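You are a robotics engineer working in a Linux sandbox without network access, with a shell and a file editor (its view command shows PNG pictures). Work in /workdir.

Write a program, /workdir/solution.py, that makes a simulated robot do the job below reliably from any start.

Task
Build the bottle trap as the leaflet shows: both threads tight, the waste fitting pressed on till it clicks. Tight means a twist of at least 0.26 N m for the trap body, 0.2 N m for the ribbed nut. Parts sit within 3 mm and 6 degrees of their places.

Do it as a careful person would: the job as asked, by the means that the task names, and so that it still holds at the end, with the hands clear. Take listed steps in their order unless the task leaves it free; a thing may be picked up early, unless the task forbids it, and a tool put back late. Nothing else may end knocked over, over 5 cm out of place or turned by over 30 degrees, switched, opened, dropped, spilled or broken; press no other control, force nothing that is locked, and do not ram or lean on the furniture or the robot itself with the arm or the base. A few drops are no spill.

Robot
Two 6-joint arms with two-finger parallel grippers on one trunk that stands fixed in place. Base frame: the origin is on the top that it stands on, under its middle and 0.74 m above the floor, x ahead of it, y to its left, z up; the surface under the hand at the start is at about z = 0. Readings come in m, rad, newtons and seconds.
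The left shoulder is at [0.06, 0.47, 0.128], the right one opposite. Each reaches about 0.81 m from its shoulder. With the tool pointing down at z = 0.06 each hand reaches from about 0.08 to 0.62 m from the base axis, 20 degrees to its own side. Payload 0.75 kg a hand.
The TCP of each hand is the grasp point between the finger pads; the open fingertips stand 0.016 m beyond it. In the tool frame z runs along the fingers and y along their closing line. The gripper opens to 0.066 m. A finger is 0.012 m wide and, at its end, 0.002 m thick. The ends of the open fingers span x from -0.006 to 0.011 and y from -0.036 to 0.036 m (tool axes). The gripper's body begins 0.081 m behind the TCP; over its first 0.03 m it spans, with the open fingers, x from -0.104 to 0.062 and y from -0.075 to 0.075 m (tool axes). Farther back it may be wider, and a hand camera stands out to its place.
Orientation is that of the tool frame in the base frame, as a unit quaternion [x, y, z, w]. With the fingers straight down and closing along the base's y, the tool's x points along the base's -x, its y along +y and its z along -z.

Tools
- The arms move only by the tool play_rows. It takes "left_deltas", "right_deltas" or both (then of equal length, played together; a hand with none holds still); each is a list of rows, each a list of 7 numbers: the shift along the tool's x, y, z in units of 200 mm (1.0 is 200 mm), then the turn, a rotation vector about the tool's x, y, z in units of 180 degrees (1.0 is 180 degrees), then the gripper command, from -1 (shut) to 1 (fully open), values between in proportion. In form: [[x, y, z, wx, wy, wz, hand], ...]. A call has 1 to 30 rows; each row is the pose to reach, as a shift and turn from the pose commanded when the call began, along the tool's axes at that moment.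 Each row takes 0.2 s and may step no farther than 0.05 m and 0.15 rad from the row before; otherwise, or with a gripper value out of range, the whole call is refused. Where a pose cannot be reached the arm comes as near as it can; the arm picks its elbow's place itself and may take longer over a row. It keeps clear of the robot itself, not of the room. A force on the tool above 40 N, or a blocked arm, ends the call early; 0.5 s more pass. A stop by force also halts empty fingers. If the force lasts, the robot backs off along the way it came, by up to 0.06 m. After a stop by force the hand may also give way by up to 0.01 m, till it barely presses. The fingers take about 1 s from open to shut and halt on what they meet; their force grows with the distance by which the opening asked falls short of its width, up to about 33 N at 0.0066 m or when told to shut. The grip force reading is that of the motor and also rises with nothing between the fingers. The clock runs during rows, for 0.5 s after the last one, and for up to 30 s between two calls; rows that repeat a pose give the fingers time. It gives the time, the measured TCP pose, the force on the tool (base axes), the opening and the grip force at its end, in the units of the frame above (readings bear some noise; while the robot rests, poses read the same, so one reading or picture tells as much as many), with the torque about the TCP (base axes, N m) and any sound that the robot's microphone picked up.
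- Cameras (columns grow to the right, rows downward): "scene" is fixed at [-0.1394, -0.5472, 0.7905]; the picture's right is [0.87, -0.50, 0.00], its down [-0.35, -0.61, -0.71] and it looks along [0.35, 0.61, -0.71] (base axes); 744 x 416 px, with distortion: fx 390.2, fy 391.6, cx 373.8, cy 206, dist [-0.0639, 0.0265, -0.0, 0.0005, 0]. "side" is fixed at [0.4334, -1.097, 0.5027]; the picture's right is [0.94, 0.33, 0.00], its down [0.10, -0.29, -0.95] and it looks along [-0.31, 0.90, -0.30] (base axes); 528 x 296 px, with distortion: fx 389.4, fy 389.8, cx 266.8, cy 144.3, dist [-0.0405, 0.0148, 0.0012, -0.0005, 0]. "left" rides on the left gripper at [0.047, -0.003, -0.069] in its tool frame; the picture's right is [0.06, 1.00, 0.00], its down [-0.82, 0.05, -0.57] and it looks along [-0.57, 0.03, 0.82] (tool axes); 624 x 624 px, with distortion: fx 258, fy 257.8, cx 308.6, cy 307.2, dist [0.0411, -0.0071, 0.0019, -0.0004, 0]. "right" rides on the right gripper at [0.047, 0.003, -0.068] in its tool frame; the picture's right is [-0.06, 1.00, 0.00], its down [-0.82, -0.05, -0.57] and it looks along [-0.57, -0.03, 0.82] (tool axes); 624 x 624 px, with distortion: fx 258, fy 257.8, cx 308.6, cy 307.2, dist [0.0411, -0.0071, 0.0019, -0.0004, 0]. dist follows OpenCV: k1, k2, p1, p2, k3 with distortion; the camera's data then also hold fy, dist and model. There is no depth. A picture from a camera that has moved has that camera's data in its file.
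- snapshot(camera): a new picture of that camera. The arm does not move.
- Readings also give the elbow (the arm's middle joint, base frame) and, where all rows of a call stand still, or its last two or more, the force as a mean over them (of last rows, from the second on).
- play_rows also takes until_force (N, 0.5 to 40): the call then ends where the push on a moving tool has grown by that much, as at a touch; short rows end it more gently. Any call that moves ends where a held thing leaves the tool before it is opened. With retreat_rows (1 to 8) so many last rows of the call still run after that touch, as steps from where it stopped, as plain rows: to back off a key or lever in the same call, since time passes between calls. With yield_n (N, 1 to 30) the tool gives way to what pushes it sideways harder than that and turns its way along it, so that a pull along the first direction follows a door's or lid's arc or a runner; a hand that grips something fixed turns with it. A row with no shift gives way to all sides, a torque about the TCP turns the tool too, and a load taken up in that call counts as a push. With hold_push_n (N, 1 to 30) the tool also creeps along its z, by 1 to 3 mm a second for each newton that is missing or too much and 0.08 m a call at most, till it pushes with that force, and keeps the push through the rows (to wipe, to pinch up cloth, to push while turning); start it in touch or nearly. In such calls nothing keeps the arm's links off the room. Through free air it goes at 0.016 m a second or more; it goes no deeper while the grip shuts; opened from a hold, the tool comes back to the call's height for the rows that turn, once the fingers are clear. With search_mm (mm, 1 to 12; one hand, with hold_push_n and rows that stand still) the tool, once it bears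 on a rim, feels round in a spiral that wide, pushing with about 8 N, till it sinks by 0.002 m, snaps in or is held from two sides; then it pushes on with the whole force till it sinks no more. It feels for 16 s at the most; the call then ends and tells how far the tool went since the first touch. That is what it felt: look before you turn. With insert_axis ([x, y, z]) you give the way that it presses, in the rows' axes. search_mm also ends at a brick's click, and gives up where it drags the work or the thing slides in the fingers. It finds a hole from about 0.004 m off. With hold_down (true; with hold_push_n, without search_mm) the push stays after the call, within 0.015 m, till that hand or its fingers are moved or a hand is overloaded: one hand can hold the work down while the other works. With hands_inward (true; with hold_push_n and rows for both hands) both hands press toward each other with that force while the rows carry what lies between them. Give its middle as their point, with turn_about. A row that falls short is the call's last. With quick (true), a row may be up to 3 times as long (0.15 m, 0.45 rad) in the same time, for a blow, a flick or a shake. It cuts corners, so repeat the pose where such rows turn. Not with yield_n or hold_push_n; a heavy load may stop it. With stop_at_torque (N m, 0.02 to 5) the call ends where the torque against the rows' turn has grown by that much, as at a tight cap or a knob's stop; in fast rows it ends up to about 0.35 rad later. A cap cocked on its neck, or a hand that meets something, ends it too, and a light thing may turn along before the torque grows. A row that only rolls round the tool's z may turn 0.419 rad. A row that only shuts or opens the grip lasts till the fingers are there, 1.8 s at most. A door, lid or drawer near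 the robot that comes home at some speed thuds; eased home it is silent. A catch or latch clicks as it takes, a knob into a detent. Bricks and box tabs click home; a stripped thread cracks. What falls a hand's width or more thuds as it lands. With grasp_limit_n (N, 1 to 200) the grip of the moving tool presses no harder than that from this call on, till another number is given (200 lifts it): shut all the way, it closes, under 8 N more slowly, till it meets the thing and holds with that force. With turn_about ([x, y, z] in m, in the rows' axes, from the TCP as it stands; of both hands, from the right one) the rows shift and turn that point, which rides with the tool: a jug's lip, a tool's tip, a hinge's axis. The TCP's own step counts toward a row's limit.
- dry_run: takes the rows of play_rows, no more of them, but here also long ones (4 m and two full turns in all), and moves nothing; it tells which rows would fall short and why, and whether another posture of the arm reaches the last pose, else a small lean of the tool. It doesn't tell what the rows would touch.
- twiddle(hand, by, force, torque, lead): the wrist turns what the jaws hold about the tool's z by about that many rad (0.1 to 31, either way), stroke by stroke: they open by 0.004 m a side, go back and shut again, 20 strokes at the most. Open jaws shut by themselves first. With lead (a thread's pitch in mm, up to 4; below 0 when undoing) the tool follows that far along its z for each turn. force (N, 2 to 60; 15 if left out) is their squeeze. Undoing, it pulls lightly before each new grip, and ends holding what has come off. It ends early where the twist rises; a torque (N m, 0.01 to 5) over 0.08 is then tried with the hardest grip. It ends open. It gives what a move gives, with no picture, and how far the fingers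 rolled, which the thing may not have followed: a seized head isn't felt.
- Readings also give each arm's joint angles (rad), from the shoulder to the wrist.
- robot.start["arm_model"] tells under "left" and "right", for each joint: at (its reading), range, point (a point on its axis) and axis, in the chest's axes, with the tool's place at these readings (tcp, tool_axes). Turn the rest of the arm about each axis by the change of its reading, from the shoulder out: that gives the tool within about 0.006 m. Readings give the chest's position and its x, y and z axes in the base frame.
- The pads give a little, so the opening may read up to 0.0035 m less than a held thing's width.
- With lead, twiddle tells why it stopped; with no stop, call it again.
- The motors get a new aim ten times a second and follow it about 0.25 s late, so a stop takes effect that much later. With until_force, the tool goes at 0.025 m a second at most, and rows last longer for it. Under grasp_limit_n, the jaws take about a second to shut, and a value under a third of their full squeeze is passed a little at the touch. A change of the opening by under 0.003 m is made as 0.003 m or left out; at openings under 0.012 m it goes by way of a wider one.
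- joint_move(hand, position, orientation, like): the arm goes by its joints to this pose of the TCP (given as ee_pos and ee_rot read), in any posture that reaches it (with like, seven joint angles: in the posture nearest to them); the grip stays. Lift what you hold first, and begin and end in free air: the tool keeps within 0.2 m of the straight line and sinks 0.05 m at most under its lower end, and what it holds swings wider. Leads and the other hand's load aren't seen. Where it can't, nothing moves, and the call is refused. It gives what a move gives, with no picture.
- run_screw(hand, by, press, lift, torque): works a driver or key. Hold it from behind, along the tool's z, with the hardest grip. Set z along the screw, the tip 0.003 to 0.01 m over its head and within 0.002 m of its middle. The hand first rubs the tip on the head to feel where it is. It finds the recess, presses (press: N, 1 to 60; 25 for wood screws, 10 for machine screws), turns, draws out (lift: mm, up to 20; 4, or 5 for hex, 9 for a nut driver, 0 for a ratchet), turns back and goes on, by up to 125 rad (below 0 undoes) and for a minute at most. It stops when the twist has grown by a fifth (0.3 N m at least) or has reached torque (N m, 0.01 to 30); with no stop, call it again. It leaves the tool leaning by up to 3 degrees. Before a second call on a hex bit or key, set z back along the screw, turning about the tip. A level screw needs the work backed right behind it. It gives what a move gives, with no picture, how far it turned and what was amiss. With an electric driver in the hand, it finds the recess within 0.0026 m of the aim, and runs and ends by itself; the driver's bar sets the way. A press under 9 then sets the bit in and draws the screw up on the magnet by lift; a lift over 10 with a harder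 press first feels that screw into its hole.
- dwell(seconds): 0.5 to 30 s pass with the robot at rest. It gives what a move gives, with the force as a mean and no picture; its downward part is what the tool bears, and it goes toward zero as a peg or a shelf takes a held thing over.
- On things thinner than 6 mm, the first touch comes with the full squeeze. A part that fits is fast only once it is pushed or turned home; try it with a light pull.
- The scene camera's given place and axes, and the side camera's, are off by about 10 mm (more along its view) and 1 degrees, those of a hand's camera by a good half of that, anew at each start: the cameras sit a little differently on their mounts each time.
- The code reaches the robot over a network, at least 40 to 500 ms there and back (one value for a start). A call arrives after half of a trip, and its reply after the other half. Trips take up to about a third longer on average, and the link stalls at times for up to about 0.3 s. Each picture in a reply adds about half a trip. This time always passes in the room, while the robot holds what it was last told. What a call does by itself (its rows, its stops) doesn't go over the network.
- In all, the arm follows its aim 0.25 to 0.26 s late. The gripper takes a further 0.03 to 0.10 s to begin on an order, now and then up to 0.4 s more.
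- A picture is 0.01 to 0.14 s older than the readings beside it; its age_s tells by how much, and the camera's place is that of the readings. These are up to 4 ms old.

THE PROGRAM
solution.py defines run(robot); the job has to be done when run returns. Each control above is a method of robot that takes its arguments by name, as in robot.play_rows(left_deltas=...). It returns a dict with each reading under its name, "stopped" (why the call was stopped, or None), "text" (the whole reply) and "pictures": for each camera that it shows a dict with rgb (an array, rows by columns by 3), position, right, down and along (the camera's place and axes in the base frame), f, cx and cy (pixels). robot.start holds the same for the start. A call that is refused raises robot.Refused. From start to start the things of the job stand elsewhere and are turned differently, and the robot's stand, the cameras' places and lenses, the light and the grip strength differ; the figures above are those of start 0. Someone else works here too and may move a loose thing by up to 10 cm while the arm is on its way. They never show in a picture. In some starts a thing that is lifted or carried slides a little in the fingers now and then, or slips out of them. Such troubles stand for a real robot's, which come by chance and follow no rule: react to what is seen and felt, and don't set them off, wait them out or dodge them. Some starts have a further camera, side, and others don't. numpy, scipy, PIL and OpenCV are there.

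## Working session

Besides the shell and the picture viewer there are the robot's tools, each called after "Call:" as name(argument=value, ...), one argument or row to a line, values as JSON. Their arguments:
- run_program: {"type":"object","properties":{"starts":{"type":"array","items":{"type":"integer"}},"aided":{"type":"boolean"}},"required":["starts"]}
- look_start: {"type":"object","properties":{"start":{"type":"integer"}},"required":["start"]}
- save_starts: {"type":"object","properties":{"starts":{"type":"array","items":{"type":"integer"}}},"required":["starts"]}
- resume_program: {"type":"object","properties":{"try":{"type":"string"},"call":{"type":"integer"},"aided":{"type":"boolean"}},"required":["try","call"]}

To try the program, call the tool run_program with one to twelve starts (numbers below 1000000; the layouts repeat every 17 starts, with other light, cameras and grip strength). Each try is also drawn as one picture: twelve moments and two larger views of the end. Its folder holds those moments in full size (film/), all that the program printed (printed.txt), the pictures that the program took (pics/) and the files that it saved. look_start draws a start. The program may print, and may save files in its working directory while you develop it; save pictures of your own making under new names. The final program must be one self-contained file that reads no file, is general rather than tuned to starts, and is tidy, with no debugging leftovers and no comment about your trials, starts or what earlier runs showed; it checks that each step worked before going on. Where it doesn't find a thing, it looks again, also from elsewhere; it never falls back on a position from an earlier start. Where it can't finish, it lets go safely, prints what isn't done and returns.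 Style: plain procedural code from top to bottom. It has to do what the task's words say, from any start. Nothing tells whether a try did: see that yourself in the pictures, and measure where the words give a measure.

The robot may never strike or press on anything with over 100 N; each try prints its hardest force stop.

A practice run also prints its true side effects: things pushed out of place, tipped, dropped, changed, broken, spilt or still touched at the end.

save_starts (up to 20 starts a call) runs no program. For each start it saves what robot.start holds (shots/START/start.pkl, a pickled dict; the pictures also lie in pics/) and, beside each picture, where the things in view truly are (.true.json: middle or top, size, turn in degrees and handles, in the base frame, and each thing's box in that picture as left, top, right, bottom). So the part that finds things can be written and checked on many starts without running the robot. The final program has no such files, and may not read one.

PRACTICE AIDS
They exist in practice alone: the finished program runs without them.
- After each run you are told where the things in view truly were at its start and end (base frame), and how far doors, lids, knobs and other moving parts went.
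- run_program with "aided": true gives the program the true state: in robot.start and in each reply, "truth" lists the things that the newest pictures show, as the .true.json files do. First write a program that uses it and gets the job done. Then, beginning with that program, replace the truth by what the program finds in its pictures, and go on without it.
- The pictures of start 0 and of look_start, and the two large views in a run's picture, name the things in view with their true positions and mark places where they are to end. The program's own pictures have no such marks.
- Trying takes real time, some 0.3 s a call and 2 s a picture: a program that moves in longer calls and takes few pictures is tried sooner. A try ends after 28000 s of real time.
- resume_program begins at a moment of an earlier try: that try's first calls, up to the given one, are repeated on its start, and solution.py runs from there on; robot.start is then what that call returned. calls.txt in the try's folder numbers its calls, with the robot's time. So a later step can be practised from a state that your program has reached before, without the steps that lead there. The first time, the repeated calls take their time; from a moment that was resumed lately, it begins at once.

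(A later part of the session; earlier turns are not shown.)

```bash
cd /workdir; cat dev/job.py | head -330
```

```text
# ---------------------------------------------------------------- taking and carrying

PAD, TIP = np.array([0.003, 0.0, 0.008]), np.array([0.0035, 0.0, 0.0135])
SPREAD = 0.032

# How a part is taken along its axis: the height over its base of the TCP (of TIP for a rubber ring), and the width that the fingers meet.
GRIPS = {'cup': (0.036, 0.056), 'ring': (0.003, 0.003), 'body': (0.081, 0.0386), 'tube': (0.095, 0.0322),
         'washer': (0.0035, 0.003), 'nut': (0.026, 0.049), 'fitting': (0.044, 0.056), 'strainer': (0.027, 0.013)}
# The pads' height over its base where it is taken aslant.
WAISTS = {'cup': 0.026, 'body': 0.0745, 'tube': 0.1, 'nut': 0.016, 'fitting': 0.044, 'strainer': 0.024}


def grips(name, slanted):
    """Ways to take a part: the tool's axes, the point of the tool that goes to a station on the part's axis, that station, the width.

    The sealing ring stays round if taken by its wall. The washer does so only on fingertips spread in its bore, which a
    width below 0 stands for. A ring on its edge is taken by its faces.
    """
    piece = name if name != 'stack' else 'body' if 'body' in S['stack'] else 'cup'
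    axes, level, (height, width) = axes_along(S['things'][name][:3, 2]), S['stack'].get(piece, 0.0), GRIPS[piece]
    pitches, ways = np.radians([*range(-170, -10, 10), *range(20, 180, 10)] if slanted else []), []
    for yaw in np.radians(np.arange(0, 360, 10)):
        if name == 'washer' and not slanted:
            ways.append((axes @ down(yaw), TIP, 0.005, -0.026))
        elif name in HUE:
            ways += [(axes @ down(yaw, pitch), TIP + [0, side * (GIRTH[name] - 0.0016), 0], height, width)
                     for pitch in [0, *pitches[np.abs(pitches) < 0.9]] for side in (-1, 1)]
            ways += [(axes @ down(yaw, 0, np.pi / 2), TIP + UP * (GIRTH[name] - 0.0025), HEIGHT[name] / 2, HEIGHT[name])] * slanted
        else:
            ways.append((axes @ down(yaw), np.zeros(3), level + height, width))
            ways += [(R, PAD, level + WAISTS[piece], width) for R in (axes @ down(yaw, pitch) for pitch in pitches) if abs(R[2, 1]) < 0.36]
    return [way for way in ways if way[0][2, 2] < -0.62]


def footing(name, T):
    """The frame, in the tool's, by which a part held at T is set down: as upright as the hand allows, or else on its side."""
    if T[2, 2] < (-0.55 if name in HUE else -0.97):
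        return T
    across, outside, hand = np.cross(T[:3, 2], -UP), carry(T, shell(name)), hand_points(WIDE)
    rights_itself = 0.6 * np.arctan2(2 * GIRTH.get(name, GIRTH['cup']), HEIGHT[name])
    for tilt in [*np.arange(0, rights_itself, 0.05), np.pi / 2]:
        R = turn(tilt * across / np.linalg.norm(across)) @ T[:3, :3]
        low = (outside @ R[:, 2]).min()
        if R[2, 2] < -0.15 and (hand @ R[:, 2]).min() > low + 0.004:
            break
    middle = carry(T, UP * HEIGHT[name] / 2 * (tilt > 1))
    return frame(middle + R[:, 2] * (low - middle @ R[:, 2]), R)


def gape(name, width):
    return abs(width + 0.013) if name in HUE else WIDE


def approach(name, way, margin=None):
    """Where the TCP takes a part in this way; with a margin, where the fingertips are still that far from the part."""
    T, (R, point, station, _) = S['things'][name], way
    p = carry(T, UP * station) - R @ point
    if margin is None:
        return p
    return p - R[:, 2] * (max(((p - carry(T, shell(name))) @ R[:, 2]).max() + 0.016, 0) + margin)


def best_grip(hand, name, slanted=False, movable=()):
    """The way to take a part that leaves the hand most room, if any is in reach, and what is in the way even so."""
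    T, options = S['things'][name], []
    for way in grips(name, slanted):
        R, width = way[0], way[3]
        place, along = frame(approach(name, way), R), R[:, 2] @ T[:3, 2] < -0.99
        points, spread = carry(place, hand_points(gape(name, width))), carry(place, hand_points(WIDE))
        above = [np.vstack([points[k::3], spread[k::3] - 0.045 * R[:, 2]]) + 0.04 * (k + 1) * UP for k in range(3)]
        room = gaps(np.vstack([points, spread - 0.03 * R[:, 2], spread - 0.06 * R[:, 2], *above]))
        own, leaflet = room.pop(name), room.pop('leaflet')
        below = min(points[:, 2].min() - ground(T[:3, 3])[2], off_ridges(np.vstack([points, carry(place, hand_points(abs(width)))])))
        if below < -0.003 or any(gap < -0.008 for part, gap in room.items() if part not in movable):
            continue
        if own < 0.001 and not along and name not in HUE:
            continue
        held = np.linalg.inv(place) @ T
        cost = sum(min(max(0.02 - gap, 0) + 5 * max(0.004 - gap, 0), 0.02 if part in movable else 1) for part, gap in room.items())
        cost += 0.4 * max(0.02 - leaflet, 0) + 2 * max(0.005 - below, 0) + 10 * max(-below, 0)
        cost += 0.002 * abs(wrap(np.arctan2(-R[1, 0], -R[0, 0]) - bearing(hand, T[:3, 3])))
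        cost += (0.012 + 0.02 * abs(R[2, 1])) * (not along) + 0.01 * max(R[2, 2] + 0.92, 0)
        cost += 0.07 * np.arccos(min(footing(name, held)[:3, 2] @ held[:3, 2], 1))
        cost += 0.01 * sum(part == name and np.abs(np.diag(R.T @ tried)).min() > 0.93 for part, tried in S['tried'])
        options.append((cost, place, way, min(room, key=room.get) if min(room.values()) < 0.002 else None))
    options = (option for option in sorted(options, key=lambda option: option[0]) if reachable(hand, option[1][:3, 3], option[2][0]))
    for _, (cost, place, way, blocker) in zip(range(30), options):
        if route(hand, place[:3, 3], way[0], 0.04, True) and route(hand, approach(name, way, 0.024), way[0], strict=True):
            R = way[0]; print('   grip', hand, name, 'yaw', round(np.degrees(wrap(np.arctan2(-R[1, 0], -R[0, 0]) - bearing(hand, T[:3, 3])))), 'z', R[:, 2], 'pitch', round(np.degrees(np.arccos(min(-R[:, 2] @ T[:3, 2], 1)))), 'cost', mm(cost), blocker)  #D
            return way, blocker
    return None, None


def laden(hand):
    """Whether something halts the fingers as they shut or spread."""
    return opening(hand) > 0.001 if S['grip'][hand] == -1 else opening(hand) < SPREAD - 0.002


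def grasp(hand, name, way):
    """Take a part in this way and lift it."""
    need(way, f'the {hand} hand cannot get at the {name}')
    R, point, station, width = way
    S['tried'].append((name, R))
    fingers(hand, WIDE)
    travel(hand, approach(name, way, 0.024), R)
    view = look(hand)
    sight(name, view)
    need(not missing([view], name), f'something beside the {name} has been moved')
    line(hand, approach(name, way, 0.008), R)
    sight(name, look(hand), 0.003)
    fingers(hand, gape(name, width))
    line(hand, approach(name, way), R, 0.004)
    settle(hand, point, carry(S['things'][name], UP * station))
    T = np.linalg.inv(frame(*pose(hand))) @ S['things'][name]
    centred = carry(T, UP * station) * [1, 0, 1] + point * [0, 1, 0]
    T = frame(centred, turn(T[1, 2] * np.cross([0, 1, 0], T[:3, 2])) @ T[:3, :3]) @ frame(-UP * station)
    fingers(hand, SPREAD * (width < 0))
    rep(hand, 'shut')  #D
    need(-0.0075 < opening(hand) - abs(width) < 0.004, f'the fingers did not meet the {name}')
    S['held'][hand] = name, T
    del S['things'][name]
    rise(hand, 0.03)
    need(inspect(hand, look(hand)) or laden(hand), f'the {name} is not in the fingers')
    S['tried'] = []


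def tool_for(hand, target, yaw=0.0):
    """The tool's pose that stands the held part on the target."""
    T = footing(*S['held'][hand])
    R = down(bearing(hand, target[:3, 3]) + yaw)
    axis = R @ T[:3, 2]
    R = turn(np.cross(axis, target[:3, 2]) / np.sinc(np.arccos(min(axis @ target[:3, 2], 1)) / np.pi)) @ R
    return target[:3, 3] - R @ T[:3, 3], R


def free_place(hand, wish):
    """A bare spot near the wish, and the hand's yaw, for standing the held part with room all round.

    The spot lies well to the hand's own side if the wish does, and else where both hands reach it.
    The stack's outlet is to point away from the hand that steadies it.
    """
    name, T = S['held'][hand]
    points, spots, options = burden(hand, WIDE), [], []
    for spot in lattice(np.arange(0.065, 0.29, 0.02), np.arange(-0.3, 0.31, 0.02), [0.0]).reshape(-1, 3):
        spot = ground(spot)
        low, high = clearance(spot[None] + UP * 0.02), clearance(spot[None] + UP * 0.13)
        room = min(low - (0.085 if name == 'tube' else 0.045), high - 0.075, 0.025)
        region = SIDE[hand] * (spot[1] - S['bench'][1]) > 0.08 if SIDE[hand] * wish[1] > 0.05 else abs(spot[1]) < (0.03 if name in ('cup', 'stack') else 0.07)
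        if region and room > -0.03 and off_ridges(spot[None] + UP * 0.005) > 0.038:
            spots.append((room, 0.06 * np.linalg.norm(spot - wish), spot))
    for room, remote, spot in sorted(spots, key=lambda entry: entry[1] - entry[0])[:60]:
        for yaw in np.radians(np.arange(-160, 161, 20)):
            p, R = tool_for(hand, frame(spot), yaw)
            outlet, cost = R @ T[:3, 0], remote + 0.003 * abs(yaw)
            if name == 'stack' and 'body' in S['stack']:
                cost = remote + 0.03 * abs(wrap(np.arctan2(outlet[1], outlet[0]) - bearing(S['holder'], spot)))
            there = carry(frame(p, R), points)
            options.append((cost - min(clearance(there), room) + 3 * max(0.003 - off_ridges(there), 0), spot, yaw))
    options = (option for option in sorted(options, key=lambda option: option[0]) if reachable(hand, *tool_for(hand, frame(option[1]), option[2])))
    for _, (cost, spot, yaw) in zip(range(40), options):
        if route(hand, *tool_for(hand, frame(spot), yaw), 0.05, True):
            print('   place', name, mm(spot), round(np.degrees(yaw)), 'cost', mm(cost))  #D
            return spot, yaw
    raise RuntimeError(f'there is no room to set the {name} down')


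def let_go(hand):
    """Release the held part, moving the fingers no farther than its place allows."""
    name, _ = S['held'].pop(hand)
    slight = 0.012 if S['grip'][hand] == -1 else -0.012
    fingers(hand, opening(hand) + slight if name in ('ring', 'washer', 'strainer') else WIDE)


def set_down(hand, wish):
    """Stand the held part on a free spot near the wish and lift the hand off it."""
    spot, yaw = free_place(hand, wish)
    travel(hand, *tool_for(hand, frame(spot + UP * 0.015), yaw))
    inspect(hand, look(hand))
    name, T = S['held'][hand]
    line(hand, *tool_for(hand, frame(spot + UP * 0.003), yaw), 0.003)
    sink(hand, placed(hand, footing(name, T)[:3, 3])[0][2] - spot[2] + 0.001)
    T = frame(*pose(hand)) @ T
    S['things'][name] = T if T[2, 2] < 0.5 else upright(frame(np.r_[T[:2, 3], spot[2]], T[:3, :3]))
    if name in ('cup', 'stack'):
        S['bench'] = spot
    let_go(hand)
    rise(hand, max(spot[2] + HEIGHT[name] + 0.03 - pose(hand)[0][2], 0.03))


def shift(name, wish, clearings=2):
    """Take a part however it lies, after moving aside others that are in the way, and stand it near the wish."""
    withdraw()
    first, movable = nearest_hand(S['things'][name][:3, 3] + [0, np.sign(wish[1]) * 0.08, 0]), GRIPS if clearings else ()
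    for count, hand in enumerate((first, other(first)) * 2):
        park(other(hand))
        way, blocker = best_grip(hand, name, True, movable)
        if blocker in movable:
            shift(blocker, BENCH + [0.1, SIDE[hand] * 0.2, 0], 0)
            return shift(name, wish, clearings - 1)
        if way and (blocker != 'stack' or count > 1):
            break
    grasp(hand, name, way)
    set_down(hand, wish)


def make_ready(hand, name):
    """See to it that a part stands where this hand can take it from above, out of the other's way."""
    for _ in range(3):
        if S['steady'] is None:
            park(other(hand))
        way, blocker = best_grip(hand, name)
        aside = SIDE[hand] * (S['things'][name][1, 3] - S['bench'][1]) > 0.07 or 'tube' not in S['stack']
        if way and aside and not blocker:
            return
        shift(name, BENCH + [0.06, SIDE[hand] * (0.2 if 'tube' in S['stack'] else 0.1), 0])


def recover(name):
    """Find what has gone, and bring the stack back where it has been moved or has fallen; if it fell apart, begin anew."""
    sought = set()
    while set(S['lost']) - sought:
        part = min(set(S['lost']) - sought, key=lambda part: part != 'stack')
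        sought.add(part)
        seek(part)
    threaded = S['stack'].get('body', 1) < THREADED
    if S['stack'] and not threaded and ('stack' in S['lost'] or on_stack(0)[2, 2] < 0.9):
        for part in S['stack']:
            lose(part, S['bench'])
        S['things'].pop('stack', None)
        S['lost'].pop('stack', None)
        S.update(stack={}, step=1)
        raise RuntimeError('the stack has fallen apart')
    for part in ('stack', name):
        need(part not in S['lost'], f'the {part} is nowhere to be seen')
    if S['stack'] and not S['steady'] and 'nut' not in S['stack'] and (threaded or 'body' not in S['stack']):
        if on_stack(0)[2, 2] < 0.997 or np.linalg.norm(on_stack(0)[:3, 3] - S['bench']) > 0.03:
            shift('stack', BENCH)


# ---------------------------------------------------------------- holding the stack still

def lookout(hand, p):
    """The pose, drawn in toward the shoulder, from which the hand swings level to face this place."""
    R = down(bearing(hand, p))
    return np.r_[SHOULDER[hand][:2] - 0.15 * R[:2, 0], 0.27], R


def steady(hand, T, height, tilt):
    """Take the stack, which has the pose T, from the side and this high above its base."""
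    def room(R):
        points = carry(frame(carry(T, UP * height), R), hand_points(WIDE))
        return min(clearance(points, 'stack'), clearance(points - 0.06 * R[:, 2], 'stack'), 0.015)

    p = carry(T, UP * height)
    R = max((down(bearing(hand, p) + yaw, np.pi / 2 - tilt) for yaw in (0, 0.15, -0.15, 0.3, -0.3, 0.45, -0.45)), key=room)
    fingers(hand, WIDE)
    travel(hand, *lookout(hand, p))
    S['steady'] = hand
    swing(hand, posture(hand, p - 0.13 * R[:, 2] + UP * 0.05, R))
    line(hand, p - 0.055 * R[:, 2], R, 0.015)
    view = look(hand)
    P, share = locate('stack', [T], view, (0.006, 0.006, 0.003), (0.002, 0.002, 0.002, 0.01, 0.01, 0.1), around('stack', view))
    print('   side', mm(P[:3, 3]), 'moved', mm(P[:3, 3] - T[:3, 3]), 'tilt', np.degrees(P[:2, 2]).round(1), round(share, 2), 'room', mm(room(R)))  #D
    if share < SEEN and 'stack' in S['things']:
        lose('stack', T[:3, 3])
    need(share >= SEEN, 'the stack is not where it was')
    p = carry(P, UP * height)
    line(hand, p, R, 0.008)
    for _ in range(5):
        at, J = placed(hand)
        miss = (p - at) @ R[:, 1]
        if abs(miss) < 0.0006:
            break
        nudge(hand, np.eye(6)[3] * miss / (J[:, 3] @ R[:, 1]))
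    press(hand, 0)
    print('   side miss', mm((p - placed(hand)[0]) @ R))  #D
    shut(hand)
    rep(hand, 'steady')  #D
    need(0.048 < opening(hand) < 0.06, 'the fingers did not meet the stack')


def withdraw():
    """Take the steadying hand off the stack."""
    hand = S['steady']
    if hand:
        fingers(hand, WIDE)
        p, R = pose(hand)
        spare = np.linalg.norm((p - SHOULDER[hand])[:2]) - 0.35
        if spare > 0.08:
            line(hand, p - 0.05 * R[:, 2], R, 0.01)
        if spare > 0.02:
            line(hand, p - spare * R[:, 2] + UP * 0.05, R)
        swing(hand, posture(hand, *lookout(hand, p)))
        S['steady'] = None
        if 'stack' in S['things']:
            S['things']['stack'] = upright(S['things']['stack'])
        park(hand)


# ---------------------------------------------------------------- putting parts on

STROKE = 2.85
LEAD = 0.003 / (2 * np.pi)
THREADED = 0.0435
TIGHT = 0.58


def offer(hand):
    """Look at the held part and at the stack together, and bring the part over the stack; gives the hand's yaw."""
    above, yaw = HEIGHT['stack'] + 0.02, SIDE[hand] * np.pi / 2 * ('body' in S['stack'])
    p, R = tool_for(hand, on_stack(above), yaw)
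    travel(hand, p - R[:, 0] * 0.045, R)
    view = look(hand)
    need(inspect(hand, view), f'the {S["held"][hand][0]} is not in the fingers')
    sight('stack', view)
    line(hand, *tool_for(hand, on_stack(above - 0.002), yaw), 0.012)
    return yaw


def line_up(hand, target, yaw):
    """Bring the held part to where it sinks onto the target by the shoulder alone."""
    line(hand, *tool_for(hand, frame(UP * 0.004) @ target, yaw), 0.004)
    settle(hand, S['held'][hand][1][:3, 3], target[:3, 3], 0.003, 0.0004)


def over(hand, level):
    """How high the held part's base is over this level of the stack."""
    return placed(hand, S['held'][hand][1][:3, 3])[0][2] - on_stack(level)[2, 3]
```

```bash
cd /workdir; cat dev/job.py | tail -n +331; cat dev/dbg.py
```

```text
def hook_on(hand):
    """Hang one side of the held washer over the tube's rim, draw it back until the other side is outside too, and level it."""
    yaw = offer(hand)
    middle, entry = S['held'][hand][1][:3, 3], LEVELS['washer'][0]
    rim, away = on_stack(entry)[:3, 3], -pose(hand)[1][:, 0]
    line_up(hand, frame(rim + 0.0018 * away + UP * 0.002, turn(0.12 * np.cross(UP, away))), yaw)
    note(hand, rim, away, 'lined')  #D
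    sink(hand, over(hand, entry - 0.0004))
    note(hand, rim, away, 'hung')  #D
    slide(hand, middle, rim - 0.0012 * away)
    note(hand, rim, away, 'drawn')  #D
    sink(hand, over(hand, entry - 0.004))
    note(hand, rim, away, 'lowered')  #D
    line(hand, *tool_for(hand, frame(rim - 0.0008 * away + UP * over(hand, entry)), yaw), 0.0008)
    note(hand, rim, away, 'level')  #D
    sink(hand, over(hand, entry - 0.004))
    note(hand, rim, away, 'down')  #D


def insert(hand):
    """Lower the held part onto the stack until it rests there."""
    name = S['held'][hand][0]
    entry, rest, _ = LEVELS[name]
    for count in range(4):
        yaw = offer(hand)
        line_up(hand, on_stack(entry), yaw)
        tell(name, 'cup', 'tube')  #D
        short = sink(hand, over(hand, max(rest, entry - 0.008)))
        print('   entered', mm(short), mm(over(hand, rest)))  #D
        if short < 0.003 and entry - rest > 0.008:
            line(hand, *tool_for(hand, on_stack(rest), yaw), 0.004)
            sink(hand, over(hand, rest))
        print('   rests', mm(over(hand, rest))); rep(hand)  #D
        if over(hand, rest) < (0.0011 + 0.0002 * count if name == 'body' else 0.003):
            return
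        line(hand, *tool_for(hand, on_stack(HEIGHT['stack'] + 0.012), yaw), 0.004)
    raise RuntimeError(f'the {name} does not go on')


def bring(name):
    """Put a part on the stack, unless it is there already, and keep hold of it; gives the hand.

    The hand beside the trap's tray does the first parts, and then steadies the stack for the other.
    """
    early = name in ('ring', 'body', 'tube')
    hand = S['holder'] if early else other(S['holder'])
    recover(name)
    if name not in S['stack']:
        make_ready(hand, name)
    if not S['steady']:
        park(other(hand))
        if not early:
            park(hand)
            steady(S['holder'], on_stack(0), 0.085, 0.0)
            press(S['holder'], 3)
    if name not in S['stack']:
        grasp(hand, name, best_grip(hand, name)[0])
        (hook_on if name == 'washer' else insert)(hand)
        seated(name, frame(*pose(hand)) @ S['held'][hand][1], LEVELS[name][1])
    return hand


def hover(hand, yaw=0.0):
    """Lift the hand off the stack and look down on it."""
    if hand in S['held']:
        let_go(hand)
    p = on_stack(HEIGHT['stack'] + 0.03)[:3, 3]
    if np.linalg.norm((p - pose(hand)[0])[:2]) < 0.04 and p[2] > pose(hand)[0][2] + 0.003:
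        rise(hand, p[2] - pose(hand)[0][2])
    fingers(hand, WIDE)
    travel(hand, p, down(bearing(hand, p) + yaw))
    view = look(hand)
    sight('stack', view)
    return view


def confirm(hand, name, tolerance=0.0025):
    """Check by sight, from several sides if need be, that a part is home; one that isn't on the stack is lost.

    A rubber ring may stop short, since the next part drives it home.
    """
    entry, _, home = LEVELS[name]
    seen, (low, high) = False, (home - 0.007, entry - 0.003) if name in HUE else (home - tolerance, home + tolerance)
    for yaw in (0.0, 1.2, -1.2):
        P, share = gauge(name, hover(hand, yaw), 0.008)
        tell(name, 'cup')  #D
        seen |= share > SEEN
        if share > SEEN and low < P[2, 3] - on_stack(0)[2, 3] < high:
            return join(name, home)
    if name in HUE or not seen:
        join(name, None)
        lose(name, on_stack(0)[:3, 3])
    raise RuntimeError(f'the {name} is not home')


def regrip(hand, name):
    """Take the load off a part on the stack, let go, roll back, and take it again on its axis."""
    if S['held'].pop(hand, None) is None and S['grip'][hand] > -1:
        hover(hand)
        line(hand, on_stack(S['stack'][name] + GRIPS[name][0])[:3, 3], pose(hand)[1], 0.005)
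    press(hand, 0)
    ease(hand)
    fingers(hand, WIDE)
    roll(hand, -STROKE - joints(hand)[5])
    P, share = gauge(name, look(hand), 0.003, 0.008 if name == 'body' else 0.004)
    need(share > SEEN, f'the {name} is not on its thread')
    if name == 'body':
        S['things']['stack'][:2, 3] = P[:2, 3]
    seated(name, P, min(P[2, 3] - on_stack(0)[2, 3], LEVELS[name][1]))
    settle(hand, np.zeros(3), np.r_[P[:2, 3], on_stack(S['stack'][name] + GRIPS[name][0])[2, 3]])
    shut(hand)
    need(-0.006 < opening(hand) - GRIPS[name][1] < 0.004, f'the fingers did not meet the {name}')


def tighten(hand, name, new_stroke):
    """Turn the part in the fingers, in small steps near its seat, until the twist has risen to TIGHT or the fingers slip."""
    free, firm = (S['stack'][name] - LEVELS[name][2] - 0.001) / LEAD, 0.0
    while free > -15:
        if joints(hand)[5] > STROKE - 0.05:
            new_stroke()
        step = min(max(free, 0.1), 1.0, STROKE - joints(hand)[5]) if twist(hand) < 0.2 else 0.04
        roll(hand, step)
        free -= step
        firm = firm + step if twist(hand) > 0.36 else 0.0
        print(f'{free:.2f}:{twist(hand):.2f}', end=' ')  #D
        if twist(hand) > TIGHT or firm > 0.35:
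            print()  #D
            join(name, LEVELS[name][2])
            return press(hand, 0)
    raise RuntimeError(f'the {name} does not come tight')


# ---------------------------------------------------------------- the leaflet's steps

def place_cup():
    recover('cup')
    for _ in range(3):
        T = S['things']['cup']
        if T[2, 2] > 0.997 and (np.abs(T[:3, 3] - S['bench']) < [0.018, 0.03, 0.003]).all() and off_ridges(T[None, :3, 3]) > 0.035:
            S['things']['stack'] = S['things'].pop('cup')
            S['bench'] = T[:3, 3].copy()
            return join('cup', 0.0)
        shift('cup', BENCH)
    raise RuntimeError('the cup does not stand between the hands')


def drop_in(name):
    recover(name)
    if name not in HUE or name not in S['stack']:
        confirm(bring(name), name)


def screw_on_body():
    """Run the body down against the table's grip on the cup, then lift both and tighten with the other hand on the cup."""
    hand = bring('body')
    if S['held'].pop(hand, None) is None:
        regrip(hand, 'body')
    for _ in range(5):
        if S['stack']['body'] > THREADED:
            press(hand, 17)
            angle = STROKE - joints(hand)[5]
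            roll(hand, angle)
            rep(hand, 'rolled'); tell('body', 'cup')  #D
            S['things']['stack'][:3, :3] = turn(-UP * angle) @ S['things']['stack'][:3, :3]
            regrip(hand, 'body')
    need(S['stack']['body'] < THREADED, 'the body does not take the thread')
    S['held'][hand] = 'stack', np.linalg.inv(frame(*pose(hand))) @ S['things'].pop('stack')
    rise(hand, 0.07)
    press(hand, 0)
    steady(other(hand), frame(*pose(hand)) @ S['held'][hand][1], 0.017, 0.1)

    def new_stroke():
        fingers(other(hand), WIDE)
        roll(hand, -STROKE - joints(hand)[5])
        shut(other(hand))

    tighten(hand, 'body', new_stroke)
    tell('body', 'cup')  #D
    withdraw()
    outlet = S['held'][hand][1][:2, 0]
    S['held'][hand] = 'stack', frame(UP * (LEVELS['body'][2] + GRIPS['body'][0]), down(np.arctan2(outlet[1], outlet[0]) + np.pi))
    need(inspect(hand, look(hand)), 'the stack is not in the fingers')
    set_down(hand, BENCH)
    confirm(hand, 'body', 0.002)


def screw_on_nut():
    hand = bring('nut')

    def new_stroke():
        regrip(hand, 'nut')
        press(hand, 4)

    new_stroke()
    tighten(hand, 'nut', new_stroke)
    fingers(hand, WIDE)
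    confirm(hand, 'nut', 0.002)


def press_on_fitting():
    """Push on the fitting's flange with both fingertips until it clicks."""
    S['snapped'] &= 'fitting' in S['stack']
    hand = bring('fitting')
    P, share = gauge('fitting', hover(hand), 0.004, 0.002)
    if share < SEEN:
        return confirm(hand, 'fitting')
    tips, flange, R = np.array([0.004, 0.0, 0.016]), carry(P, UP * (HEIGHT['fitting'] - 0.001)), pose(hand)[1]
    fingers(hand, 0.047)
    line(hand, flange + UP * 0.005 - R @ tips, R, 0.004)
    settle(hand, tips, flange, 0.004)
    sink(hand, 0.004)
    for force in range(5, 41, 4):
        if not S['snapped']:
            press(hand, force)
            rep(hand, f'push {force}')  #D
    press(hand, 0)
    need(S['snapped'], 'the fitting does not click')
    confirm(hand, 'fitting')


def stand_back():
    """Take the steadying hand away, see that the trap stands as it should, and clear the other hand too."""
    withdraw()
    recover('stack')
    confirm(other(S['holder']), 'strainer')
    back_off()


def back_off():
    """Bring both hands, empty, to their parking places, setting down what they carry."""
    if any(name == 'stack' for name, _ in S['held'].values()):
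        withdraw()
    for hand in sorted(set(HANDS) - {S['steady']}, key=lambda hand: abs(pose(hand)[0][1])):
        name = S['held'].get(hand, [None])[0]
        if name in S['stack']:
            let_go(hand)
        elif not name and S['grip'][hand] == -1:
            fingers(hand, WIDE if opening(hand) > 0.005 else 0.014)
        near = 'stack' in S['things'] and np.linalg.norm(pose(hand)[0][:2] - S['things']['stack'][:2, 3]) < 0.06
        lift = (HEIGHT['stack'] + 0.012 if near else 0.04) - carry(frame(*pose(hand)), burden(hand, WIDE))[:, 2].min()
        if lift > 0:
            rise(hand, lift)
        p, R = pose(hand)
        if gaps(carry(frame(p, R), burden(hand, WIDE)))['mast'] < 0:
            line(hand, p + 0.04 * np.r_[p[:2], 0] / np.linalg.norm(p[:2]), R)
        if hand in S['held']:
            if laden(hand) or inspect(hand, look(hand)):
                set_down(hand, BENCH + [0.04, SIDE[hand] * 0.2, 0] if name != 'stack' else BENCH)
            else:
                lose(S['held'].pop(hand)[0], pose(hand)[0])
        fingers(hand, WIDE)
        park(hand)
    withdraw()


def let_down(hand):
    """The last resort: lower what the hand holds, where it is, until it touches, and let go."""
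    sync(hand)
    if hand not in S['held']:
        return fingers(hand, WIDE)
    p, R = pose(hand)
    step = -R[2] * carry(frame(p, R), burden(hand, WIDE))[:, 2].min() / 30
    call('play_rows', until_force=15, **{hand + '_deltas': [[*(k * step / 0.2), 0, 0, 0, S['grip'][hand]] for k in range(1, 31)]})
    let_go(hand)


def wake(robot):
    S.update(robot=robot, now=robot.start, aim={}, adrift=set(HANDS), grip=dict.fromkeys(HANDS, 1.0), snapped=False, seeks=0, step=0,
             cal={hand: np.zeros(15) for hand in HANDS}, things={}, lost={}, held={}, stack={}, steady=None, tried=[], bench=BENCH)
    learn_mounts(robot.start)


STEPS = [('finding the parts', survey), ('the cup', place_cup), ('the sealing ring', lambda: drop_in('ring')),
         ('the trap body', screw_on_body), ('the dip tube', lambda: drop_in('tube')), ('the washer', lambda: drop_in('washer')),
         ('the ribbed nut', screw_on_nut), ('the waste fitting', press_on_fitting), ('the strainer', lambda: drop_in('strainer')),
         ('the last check', stand_back)]


def attempt(action):
    """Do something; tells whether it went well."""
    try:
        action()
    except (RuntimeError, ValueError, LookupError, S['robot'].Refused) as trouble:
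        print('Trouble:', trouble)
        S['adrift'] = set(HANDS)
        TROUBLE(trouble)  #D
        return False
    return True


def run(robot):
    wake(robot)
    troubles = 0
    while S['step'] < len(STEPS):
        if attempt(STEPS[S['step']][1]):
            S['step'] += 1
            checkpoint(str(S['step'] - 1))  #D
            continue
        troubles += 1
        if not any(attempt(back_off) for _ in range(3)) or troubles > PATIENCE:
            for hand in HANDS:
                attempt(lambda: let_down(hand))
            print('Not done:', ', '.join(words for words, _ in STEPS[S['step']:]))
            return
    print('The bottle trap is built.')


import pickle,os,glob
np.set_printoptions(precision=3,suppress=True,linewidth=200)
LOG=[]; TRUTH={}; N=[0]
import builtins
_log=open('log.txt','w')
def print(*a,**k):
    builtins.print(*a,**k,file=_log,flush=True)
    if a and str(a[0]).startswith(('Trouble','Not done','The bottle','cpu','>>')): builtins.print(' '.join(map(str,a))[:100],flush=True)
_call=call; _look=look
def call(name,**kw):
    r=_call(name,**kw); N[0]+=1
    TRUTH.update({t['name']:t for t in r.get('truth',[])})
    if 'left_ee_pos' in r and (r['stopped'] or extras(r)): print('   !',N[0],name,*(extras(r) or [r['stopped']]))
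    return r
def extras(r): return [l for l in r['text'].split('\n') if l.strip() and not l.startswith(('left_','right_','chest','clock','left joints','right joints','stops so far'))]
def look(h):
    v=_look(h); LOG.append(dict(v,rgb=cv2.imencode('.jpg',np.ascontiguousarray(v['rgb']),[cv2.IMWRITE_JPEG_QUALITY,97,cv2.IMWRITE_JPEG_SAMPLING_FACTOR,cv2.IMWRITE_JPEG_SAMPLING_FACTOR_444])[1],n=N[0],truth=dict(TRUTH),cal={k:c.copy() for k,c in S['cal'].items()})); return v
def rep(h,tag=''):
    r=S['now']; p,R=pose(h)
    print(f"#{N[0]} {r['clock']:.0f}s {tag} {h} p",np.round(p*1000,1),'z',np.round(np.degrees(R[:2,2]),1),'q5',round(joints(h)[5],2),'F',r[h+'_force'],'T',r[h+'_wrist_torque'],'w',r[h+'_grip_width'],'g',r[h+'_gripper_force'])
def TT(n): return ([v for k,v in TRUTH.items() if k.endswith(n)]+[dict(centre=[0,0,0],yaw=0,tilt=0,foot_top_z=0)])[0]
def tell(*names):
    if not TRUTH: return
    call('snapshot',camera='scene')
    for n in dict.fromkeys(names):
        t=TT('cup' if n=='stack' else n); print('   TRUTH',n,t['centre'],'yaw',t['yaw'],'tilt',t['tilt'],t['foot_top_z'],{k:v for k,v in t.items() if k not in('name','centre','yaw','tilt','foot_top_z','size','box')} or '')
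def slim(o):
    if isinstance(o,dict): return {k:slim(v) for k,v in o.items() if k not in ('watch','robot','smooth','free','solid','pictures','now')}
    if isinstance(o,(list,tuple)): return type(o)(slim(v) for v in o)
    return o
def checkpoint(tag):
    call('dwell',seconds=0.5)
    pickle.dump((slim({k:v for k,v in S.items() if k!='survey' or tag=='0'}),N[0],TRUTH),open(f'state_{tag}.pkl','wb')); print('CHECKPOINT',tag,'call',N[0],'sim',round(S['now']['clock']),time.strftime('%H:%M:%S'))
def restore(robot,run,tag):
    s,N[0],t=pickle.load(open(glob.glob(f'/workdir/runs/{run}/state_{tag}.pkl')[0],'rb')); S.update(s); TRUTH.update(t)
    S['robot'],S['now']=robot,robot.start
    for n,l in list(S['stack'].items()): join(n,l)
def end(): pickle.dump((slim(LOG),slim({k:v for k,v in S.items() if k!='survey'})),open('log.pkl','wb'))
D=np.radians
def mm(v): return np.round(np.array(v)*1000,1)
def lag(h):
    q=joints(h); sag,band=slack(q); print('      q',q,'aim-q-sag',mm(S['aim'][h]-q-sag),'band',mm(band))

PATIENCE=5
import traceback,time
def TROUBLE(t): print('      at',' > '.join(f.name for f in traceback.extract_tb(t.__traceback__)[1:]),'call',N[0])
def neighbours(name,view):
    out=[]
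    for part,T in S['things'].items():
        if part==name: continue
        eye=np.linalg.inv(camera(view)); oth=around(part,view)
        n=len(part_outline(view,part,eye@T,[(a,eye@b) for a,b in oth])[1])
        if n>20: out.append((part,n,round(refine(part,T,[view],[0.002,0.002,0.001,0,0,0],(4,2),oth)[1],2)))
    print('   near',out)
_run=run
def run(robot):
    try: _run(robot)
    finally: end(); print('cpu',round(time.process_time()))
def resume(run_,tag,first):
    global wake
    RUN[0]=run_
    def wake(robot): S.update(tried=[],bench=BENCH); restore(robot,run_,tag); S['step']=first; old_state()
def old_state():
    if 'ridges' not in S:
        now=S['things']; S['things']=pickle.load(open(glob.glob(f'/workdir/runs/{RUN[0]}/state_0.pkl')[0],'rb'))[0]['things']; note_ridges(); S['things']=now
        if 'stack' in now: S['bench']=now['stack'][:3,3].copy()
RUN=[None]

def note(hand,rim,away,tag):
    name,T=S['held'][hand]; d=placed(hand,T[:3,3])[0]-rim; t=''
    if TRUTH: call('snapshot',camera=hand); t=TT(name); t=(t['centre'],t['tilt'],t['foot_top_z'])
    print('   hook',name,tag,mm([d@away,d@np.cross(UP,away),d[2]]),'F',S['now'][hand+'_force'],t)
ERR=[np.zeros(3)]
```

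```bash
cd /workdir; for r in 063_start118 063_start120; do echo == $r; grep -nE "TRUTH|rolled|aim |entered|rests" runs/$r/log.txt | cut -c1-170 | awk 'NR<=16 || (NR>30 && NR<75)'; done
```

```text
== 063_start118
28:   TRUTH body [0.127, 0.277, 0.043] yaw -95.0 tilt 0 [0.004, 0.082] 
37:   TRUTH body [0.154, -0.008, 0.09] yaw -133.0 tilt 0 [0.05, 0.129] 
38:   TRUTH cup [0.164, 0.002, 0.024] yaw -43.0 tilt 0 [0.0, 0.048] 
39:   TRUTH tube [0.211, 0.203, 0.067] yaw -21.0 tilt 0 [0.004, 0.129] 
40:   entered 0.6 0.6
41:   rests 0.6
43:pre  aim -0.019 q5 -0.017 twist -0.03 Fz 19.7 otherT 0.0 body -133.0 cup -43.0 [0.046, 0.124] [0.0, 0.048]
44:do   aim 2.848 q5 2.843 twist -0.01 Fz 14.0 otherT -0.01 body 64.0 cup -44.0 [0.045, 0.123] [0.0, 0.048]
45:#240 386s rolled left p [166.4   2.4 123.8] z [0.3 1. ] q5 2.84 F [-1.0, 3.5, 14.0] T [-0.2, -0.25, -0.02] w 0.0377 g 32.6
46:   TRUTH body [0.169, 0.015, 0.084] yaw 64.0 tilt 0 [0.045, 0.123] 
47:   TRUTH cup [0.164, 0.003, 0.024] yaw -44.0 tilt 0 [0.0, 0.048] 
49:pre  aim -2.852 q5 -2.852 twist -0.05 Fz 21.8 otherT 0.0 body 64.0 cup -43.0 [0.045, 0.123] [0.0, 0.048]
50:do   aim 2.850 q5 2.844 twist 0.10 Fz 14.1 otherT -0.04 body 101.0 cup -46.0 [0.042, 0.12] [0.0, 0.048]
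51:#253 408s rolled left p [167.7   2.1 121.9] z [0.4 1. ] q5 2.84 F [-1.3, 3.8, 14.1] T [-0.29, -0.24, 0.09] w 0.0371 g 33.4
52:   TRUTH body [0.163, 0.016, 0.081] yaw 101.0 tilt 0 [0.042, 0.12] 
53:   TRUTH cup [0.165, 0.003, 0.024] yaw -46.0 tilt 0 [0.0, 0.048] 
72:-0.93:0.09 do   aim 0.255 q5 0.248 twist 0.06 Fz -4.4 otherT 0.01 body -76.0 cup -45.0 [0.11, 0.19] [0.07, 0.12]
73:-1.03:0.06 do   aim 0.355 q5 0.351 twist 0.07 Fz -4.5 otherT 0.01 body -82.0 cup -45.0 [0.11, 0.19] [0.07, 0.12]
74:-1.13:0.07 do   aim 0.455 q5 0.450 twist 0.07 Fz 2.9 otherT -0.05 body -87.0 cup -45.0 [0.11, 0.19] [0.07, 0.12]
75:-1.23:0.07 do   aim 0.555 q5 0.550 twist 0.08 Fz -2.2 otherT -0.02 body -93.0 cup -45.0 [0.11, 0.19] [0.07, 0.12]
76:-1.33:0.08 do   aim 0.655 q5 0.651 twist 0.10 Fz 2.2 otherT -0.06 body -99.0 cup -45.0 [0.11, 0.19] [0.071, 0.12]
77:-1.43:0.10 do   aim 0.755 q5 0.749 twist 0.10 Fz -1.9 otherT -0.01 body -105.0 cup -45.0 [0.11, 0.19] [0.071, 0.12]
78:-1.53:0.10 do   aim 0.855 q5 0.850 twist 0.13 Fz -2.8 otherT -0.07 body -110.0 cup -45.0 [0.11, 0.19] [0.071, 0.12]
79:-1.63:0.13 do   aim 0.955 q5 0.941 twist 0.23 Fz -1.1 otherT -0.13 body -116.0 cup -45.0 [0.11, 0.19] [0.071, 0.12]
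80:-1.73:0.23 do   aim 0.995 q5 0.981 twist 0.23 Fz 0.3 otherT -0.16 body -118.0 cup -45.0 [0.11, 0.19] [0.071, 0.12]
81:-1.77:0.23 do   aim 1.035 q5 1.016 twist 0.30 Fz -0.2 otherT -0.22 body -120.0 cup -45.0 [0.11, 0.19] [0.071, 0.12]
82:-1.81:0.30 do   aim 1.075 q5 1.056 twist 0.31 Fz -0.4 otherT -0.2 body -122.0 cup -45.0 [0.111, 0.19] [0.071, 0.12]
83:-1.85:0.31 do   aim 1.115 q5 1.098 twist 0.33 Fz -0.2 otherT -0.25 body -125.0 cup -45.0 [0.111, 0.19] [0.071, 0.12]
84:-1.89:0.33 do   aim 1.155 q5 1.129 twist 0.39 Fz -5.3 otherT -0.23 body -126.0 cup -46.0 [0.111, 0.19] [0.071, 0.12]
85:-1.93:0.39 do   aim 1.195 q5 1.168 twist 0.43 Fz -2.9 otherT -0.28 body -129.0 cup -46.0 [0.111, 0.19] [0.071, 0.12]
86:-1.97:0.43 do   aim 1.235 q5 1.210 twist 0.44 Fz -1.7 otherT -0.26 body -131.0 cup -46.0 [0.111, 0.19] [0.071, 0.12]
87:-2.01:0.44 do   aim 1.275 q5 1.244 twist 0.42 Fz -2.8 otherT -0.29 body -133.0 cup -46.0 [0.111, 0.19] [0.071, 0.12]
88:-2.05:0.42 do   aim 1.315 q5 1.285 twist 0.53 Fz -3.2 otherT -0.33 body -135.0 cup -46.0 [0.111, 0.19] [0.071, 0.12]
89:-2.09:0.53 do   aim 1.355 q5 1.309 twist 0.68 Fz 3.1 otherT -0.6 body -135.0 cup -46.0 [0.111, 0.19] [0.071, 0.12]
91:rest aim 1.309 q5 1.307 twist 0.04 Fz -9.7 otherT -0.1 body -135.0 cup -46.0 [0.111, 0.19] [0.071, 0.12]
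92:undo aim 1.279 q5 1.302 twist -0.32 Fz -6.3 otherT 0.21 body -135.0 cup -46.0 [0.111, 0.19] [0.072, 0.12]
93:undo aim 1.249 q5 1.278 twist -0.45 Fz -0.9 otherT 0.26 body -134.0 cup -46.0 [0.111, 0.19] [0.072, 0.12]
94:undo aim 1.219 q5 1.244 twist -0.42 Fz -6.3 otherT 0.31 body -133.0 cup -46.0 [0.111, 0.191] [0.072, 0.121]
95:undo aim 1.189 q5 1.222 twist -0.39 Fz -6.5 otherT 0.29 body -131.0 cup -46.0 [0.111, 0.191] [0.072, 0.121]
96:undo aim 1.159 q5 1.190 twist -0.42 Fz -6.2 otherT 0.34 body -130.0 cup -46.0 [0.112, 0.191] [0.072, 0.121]
97:undo aim 1.129 q5 1.157 twist -0.39 Fz -5.0 otherT 0.3 body -128.0 cup -46.0 [0.112, 0.191] [0.072, 0.121]
98:undo aim 1.099 q5 1.122 twist -0.36 Fz -5.8 otherT 0.29 body -126.0 cup -46.0 [0.112, 0.191] [0.072, 0.121]
99:undo aim 1.069 q5 1.096 twist -0.31 Fz -5.6 otherT 0.28 body -124.0 cup -45.0 [0.112, 0.191] [0.072, 0.121]
100:undo aim 1.039 q5 1.063 twist -0.34 Fz -2.2 otherT 0.25 body -122.0 cup -45.0 [0.112, 0.191] [0.072, 0.121]
101:undo aim 1.009 q5 1.031 twist -0.30 Fz -1.7 otherT 0.24 body -121.0 cup -45.0 [0.112, 0.191] [0.072, 0.121]
102:undo aim 0.979 q5 0.999 twist -0.24 Fz -1.1 otherT 0.23 body -119.0 cup -45.0 [0.112, 0.191] [0.072, 0.121]
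103:undo aim 0.949 q5 0.960 twist -0.22 Fz -1.5 otherT 0.2 body -116.0 cup -45.0 [0.112, 0.191] [0.072, 0.121]
104:undo aim 0.919 q5 0.932 twist -0.22 Fz -2.9 otherT 0.18 body -115.0 cup -45.0 [0.112, 0.191] [0.072, 0.121]
105:undo aim 0.889 q5 0.899 twist -0.17 Fz -2.5 otherT 0.2 body -113.0 cup -45.0 [0.112, 0.191] [0.072, 0.121]
106:undo aim 0.859 q5 0.867 twist -0.14 Fz 0.5 otherT 0.14 body -111.0 cup -45.0 [0.112, 0.191] [0.072, 0.121]
107:undo aim 0.829 q5 0.843 twist -0.12 Fz -3.1 otherT 0.16 body -110.0 cup -45.0 [0.112, 0.191] [0.072, 0.121]
108:undo aim 0.799 q5 0.807 twist -0.11 Fz -2.8 otherT 0.14 body -108.0 cup -45.0 [0.112, 0.191] [0.072, 0.121]
109:undo aim 0.769 q5 0.777 twist -0.09 Fz -1.8 otherT 0.11 body -106.0 cup -45.0 [0.112, 0.191] [0.072, 0.121]
110:undo aim 0.739 q5 0.749 twist -0.08 Fz -2.8 otherT 0.13 body -104.0 cup -45.0 [0.112, 0.191] [0.072, 0.121]
111:undo aim 0.709 q5 0.720 twist -0.05 Fz -3.2 otherT 0.11 body -103.0 cup -45.0 [0.112, 0.191] [0.072, 0.121]
112:undo aim 0.679 q5 0.681 twist -0.07 Fz -3.5 otherT 0.12 body -100.0 cup -45.0 [0.112, 0.191] [0.072, 0.121]
113:undo aim 0.649 q5 0.654 twist -0.07 Fz -3.6 otherT 0.09 body -99.0 cup -45.0 [0.112, 0.191] [0.072, 0.121]
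114:undo aim 0.619 q5 0.630 twist -0.11 Fz -5.6 otherT 0.14 body -97.0 cup -46.0 [0.112, 0.191] [0.072, 0.121]
115:undo aim 0.589 q5 0.595 twist -0.07 Fz -5.0 otherT 0.09 body -95.0 cup -46.0 [0.112, 0.191] [0.072, 0.121]
116:undo aim 0.559 q5 0.567 twist -0.08 Fz -2.5 otherT 0.08 body -94.0 cup -46.0 [0.112, 0.191] [0.072, 0.121]
== 063_start120
27:   TRUTH body [0.166, -0.011, 0.09] yaw -93.0 tilt 1 [0.051, 0.13] 
28:   TRUTH cup [0.167, 0.002, 0.024] yaw -65.0 tilt 0 [0.0, 0.048] 
29:   TRUTH tube [0.266, 0.191, 0.067] yaw 166.0 tilt 0 [0.004, 0.129] 
30:   entered 0.2 0.2
31:   rests 0.2
33:pre  aim 0.037 q5 0.037 twist -0.03 Fz 22.5 otherT 0.01 body -93.0 cup -65.0 [0.045, 0.125] [0.0, 0.049]
34:do   aim 2.850 q5 2.841 twist 0.06 Fz 16.7 otherT -0.03 body 107.0 cup -74.0 [0.044, 0.125] [0.0, 0.049]
35:#198 337s rolled left p [166.    2.3 124.2] z [0.1 1.2] q5 2.84 F [-1.1, 2.8, 16.7] T [-0.2, -0.22, 0.06] w 0.0369 g 28.0
36:   TRUTH body [0.164, 0.017, 0.085] yaw 107.0 tilt 1 [0.044, 0.125] 
37:   TRUTH cup [0.168, 0.005, 0.025] yaw -74.0 tilt 1 [0.0, 0.049] 
39:pre  aim -2.855 q5 -2.855 twist -0.02 Fz 14.0 otherT -0.02 body 106.0 cup -75.0 [0.045, 0.123] [0.0, 0.048]
40:do   aim 2.850 q5 2.845 twist 0.09 Fz 11.9 otherT -0.03 body 139.0 cup -76.0 [0.042, 0.12] [0.0, 0.048]
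41:#214 365s rolled left p [165.5   5.6 121.7] z [0.1 1.3] q5 2.84 F [-1.0, 5.3, 11.9] T [-0.45, -0.39, 0.08] w 0.0371 g 28.1
42:   TRUTH body [0.157, 0.015, 0.081] yaw 139.0 tilt 0 [0.042, 0.12] 
43:   TRUTH cup [0.167, 0.007, 0.024] yaw -76.0 tilt 0 [0.0, 0.048] 
48:pre  aim -2.848 q5 -2.850 twist 0.04 Fz 0.7 otherT 0.08 body 139.0 cup -76.0 [0.11, 0.189] [0.068, 0.116]
63:-1.10:0.07 do   aim 0.039 q5 0.030 twist 0.09 Fz 6.4 otherT -0.07 body -27.0 cup -76.0 [0.11, 0.19] [0.07, 0.119]
64:-1.20:0.09 do   aim 0.139 q5 0.134 twist 0.07 Fz 2.2 otherT -0.03 body -33.0 cup -76.0 [0.11, 0.19] [0.07, 0.119]
65:-1.30:0.07 do   aim 0.239 q5 0.232 twist 0.07 Fz 5.4 otherT -0.08 body -38.0 cup -76.0 [0.11, 0.19] [0.07, 0.119]
66:-1.40:0.07 do   aim 0.339 q5 0.332 twist 0.06 Fz -2.2 otherT -0.05 body -44.0 cup -76.0 [0.11, 0.19] [0.07, 0.119]
67:-1.50:0.06 do   aim 0.439 q5 0.431 twist 0.11 Fz -3.1 otherT -0.07 body -50.0 cup -76.0 [0.11, 0.19] [0.07, 0.119]
68:-1.60:0.11 do   aim 0.539 q5 0.531 twist 0.12 Fz -3.0 otherT -0.06 body -55.0 cup -76.0 [0.11, 0.19] [0.07, 0.12]
69:-1.70:0.12 do   aim 0.639 q5 0.632 twist 0.07 Fz -5.2 otherT -0.02 body -61.0 cup -76.0 [0.11, 0.19] [0.07, 0.12]
70:-1.80:0.07 do   aim 0.739 q5 0.731 twist 0.07 Fz 0.7 otherT -0.02 body -67.0 cup -76.0 [0.11, 0.19] [0.07, 0.12]
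71:-1.90:0.07 do   aim 0.839 q5 0.833 twist 0.10 Fz -4.6 otherT -0.04 body -73.0 cup -76.0 [0.11, 0.19] [0.07, 0.12]
72:-2.00:0.10 do   aim 0.939 q5 0.930 twist 0.15 Fz -2.1 otherT -0.06 body -78.0 cup -76.0 [0.11, 0.19] [0.07, 0.12]
73:-2.10:0.15 do   aim 1.039 q5 1.025 twist 0.24 Fz -2.5 otherT -0.15 body -84.0 cup -76.0 [0.11, 0.19] [0.07, 0.12]
74:-2.20:0.24 do   aim 1.079 q5 1.065 twist 0.27 Fz -2.5 otherT -0.23 body -86.0 cup -76.0 [0.11, 0.19] [0.07, 0.12]
75:-2.24:0.27 do   aim 1.119 q5 1.101 twist 0.30 Fz -1.9 otherT -0.25 body -88.0 cup -76.0 [0.11, 0.19] [0.07, 0.12]
76:-2.28:0.30 do   aim 1.159 q5 1.134 twist 0.30 Fz -5.3 otherT -0.21 body -90.0 cup -76.0 [0.11, 0.19] [0.07, 0.12]
77:-2.32:0.30 do   aim 1.199 q5 1.176 twist 0.37 Fz -2.7 otherT -0.25 body -93.0 cup -76.0 [0.11, 0.19] [0.07, 0.12]
78:-2.36:0.37 do   aim 1.239 q5 1.213 twist 0.39 Fz -6.0 otherT -0.2 body -95.0 cup -76.0 [0.11, 0.19] [0.07, 0.12]
79:-2.40:0.39 do   aim 1.279 q5 1.251 twist 0.40 Fz -2.2 otherT -0.3 body -97.0 cup -76.0 [0.11, 0.19] [0.07, 0.12]
80:-2.44:0.40 do   aim 1.319 q5 1.292 twist 0.40 Fz 3.4 otherT -0.36 body -99.0 cup -76.0 [0.11, 0.19] [0.07, 0.12]
81:-2.48:0.40 do   aim 1.359 q5 1.330 twist 0.43 Fz -4.4 otherT -0.25 body -101.0 cup -76.0 [0.11, 0.19] [0.07, 0.12]
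82:-2.52:0.43 do   aim 1.399 q5 1.370 twist 0.48 Fz 3.4 otherT -0.38 body -104.0 cup -76.0 [0.11, 0.19] [0.07, 0.12]
83:-2.56:0.48 do   aim 1.439 q5 1.395 twist 0.67 Fz -1.1 otherT -0.49 body -104.0 cup -76.0 [0.11, 0.189] [0.07, 0.12]
85:rest aim 1.395 q5 1.394 twist -0.03 Fz 5.2 otherT -0.13 body -104.0 cup -76.0 [0.11, 0.189] [0.07, 0.119]
86:undo aim 1.365 q5 1.384 twist -0.26 Fz 7.2 otherT 0.09 body -103.0 cup -76.0 [0.11, 0.189] [0.07, 0.119]
87:undo aim 1.335 q5 1.356 twist -0.34 Fz 4.5 otherT 0.21 body -103.0 cup -76.0 [0.11, 0.189] [0.07, 0.119]
88:undo aim 1.305 q5 1.333 twist -0.40 Fz -2.1 otherT 0.26 body -103.0 cup -76.0 [0.11, 0.189] [0.07, 0.119]
89:undo aim 1.275 q5 1.306 twist -0.39 Fz -3.1 otherT 0.29 body -102.0 cup -76.0 [0.11, 0.189] [0.07, 0.119]
90:undo aim 1.245 q5 1.272 twist -0.42 Fz 3.5 otherT 0.29 body -100.0 cup -76.0 [0.11, 0.189] [0.07, 0.119]
91:undo aim 1.215 q5 1.241 twist -0.43 Fz -1.6 otherT 0.32 body -98.0 cup -76.0 [0.11, 0.189] [0.07, 0.119]
92:undo aim 1.185 q5 1.218 twist -0.41 Fz -1.8 otherT 0.28 body -97.0 cup -76.0 [0.11, 0.189] [0.07, 0.119]
93:undo aim 1.155 q5 1.180 twist -0.40 Fz -7.0 otherT 0.24 body -95.0 cup -76.0 [0.11, 0.189] [0.07, 0.119]
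94:undo aim 1.125 q5 1.154 twist -0.34 Fz 2.9 otherT 0.25 body -93.0 cup -76.0 [0.11, 0.189] [0.07, 0.119]
95:undo aim 1.095 q5 1.122 twist -0.30 Fz -2.8 otherT 0.33 body -92.0 cup -76.0 [0.11, 0.189] [0.07, 0.119]
96:undo aim 1.065 q5 1.087 twist -0.33 Fz 2.4 otherT 0.24 body -90.0 cup -76.0 [0.11, 0.189] [0.07, 0.119]
97:undo aim 1.035 q5 1.052 twist -0.27 Fz -2.1 otherT 0.23 body -88.0 cup -76.0 [0.11, 0.189] [0.07, 0.119]
98:undo aim 1.005 q5 1.028 twist -0.26 Fz 2.8 otherT 0.22 body -86.0 cup -76.0 [0.11, 0.189] [0.07, 0.119]
99:undo aim 0.975 q5 0.991 twist -0.25 Fz 2.3 otherT 0.15 body -84.0 cup -76.0 [0.11, 0.189] [0.07, 0.119]
100:undo aim 0.945 q5 0.958 twist -0.21 Fz -5.0 otherT 0.18 body -82.0 cup -76.0 [0.11, 0.189] [0.071, 0.119]
101:undo aim 0.915 q5 0.932 twist -0.17 Fz -0.9 otherT 0.22 body -81.0 cup -76.0 [0.11, 0.189] [0.071, 0.119]
102:undo aim 0.885 q5 0.897 twist -0.14 Fz -8.9 otherT 0.14 body -79.0 cup -76.0 [0.111, 0.19] [0.071, 0.119]
103:undo aim 0.855 q5 0.862 twist -0.09 Fz -4.1 otherT 0.18 body -77.0 cup -76.0 [0.111, 0.19] [0.071, 0.12]
104:undo aim 0.825 q5 0.831 twist -0.09 Fz -9.3 otherT 0.13 body -75.0 cup -76.0 [0.111, 0.19] [0.071, 0.12]
105:undo aim 0.795 q5 0.804 twist -0.10 Fz 1.2 otherT 0.11 body -74.0 cup -76.0 [0.111, 0.19] [0.071, 0.12]
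106:undo aim 0.765 q5 0.775 twist -0.08 Fz -5.2 otherT 0.13 body -72.0 cup -76.0 [0.111, 0.19] [0.071, 0.12]
107:undo aim 0.735 q5 0.747 twist -0.06 Fz 0.5 otherT 0.12 body -70.0 cup -76.0 [0.111, 0.19] [0.071, 0.12]
```

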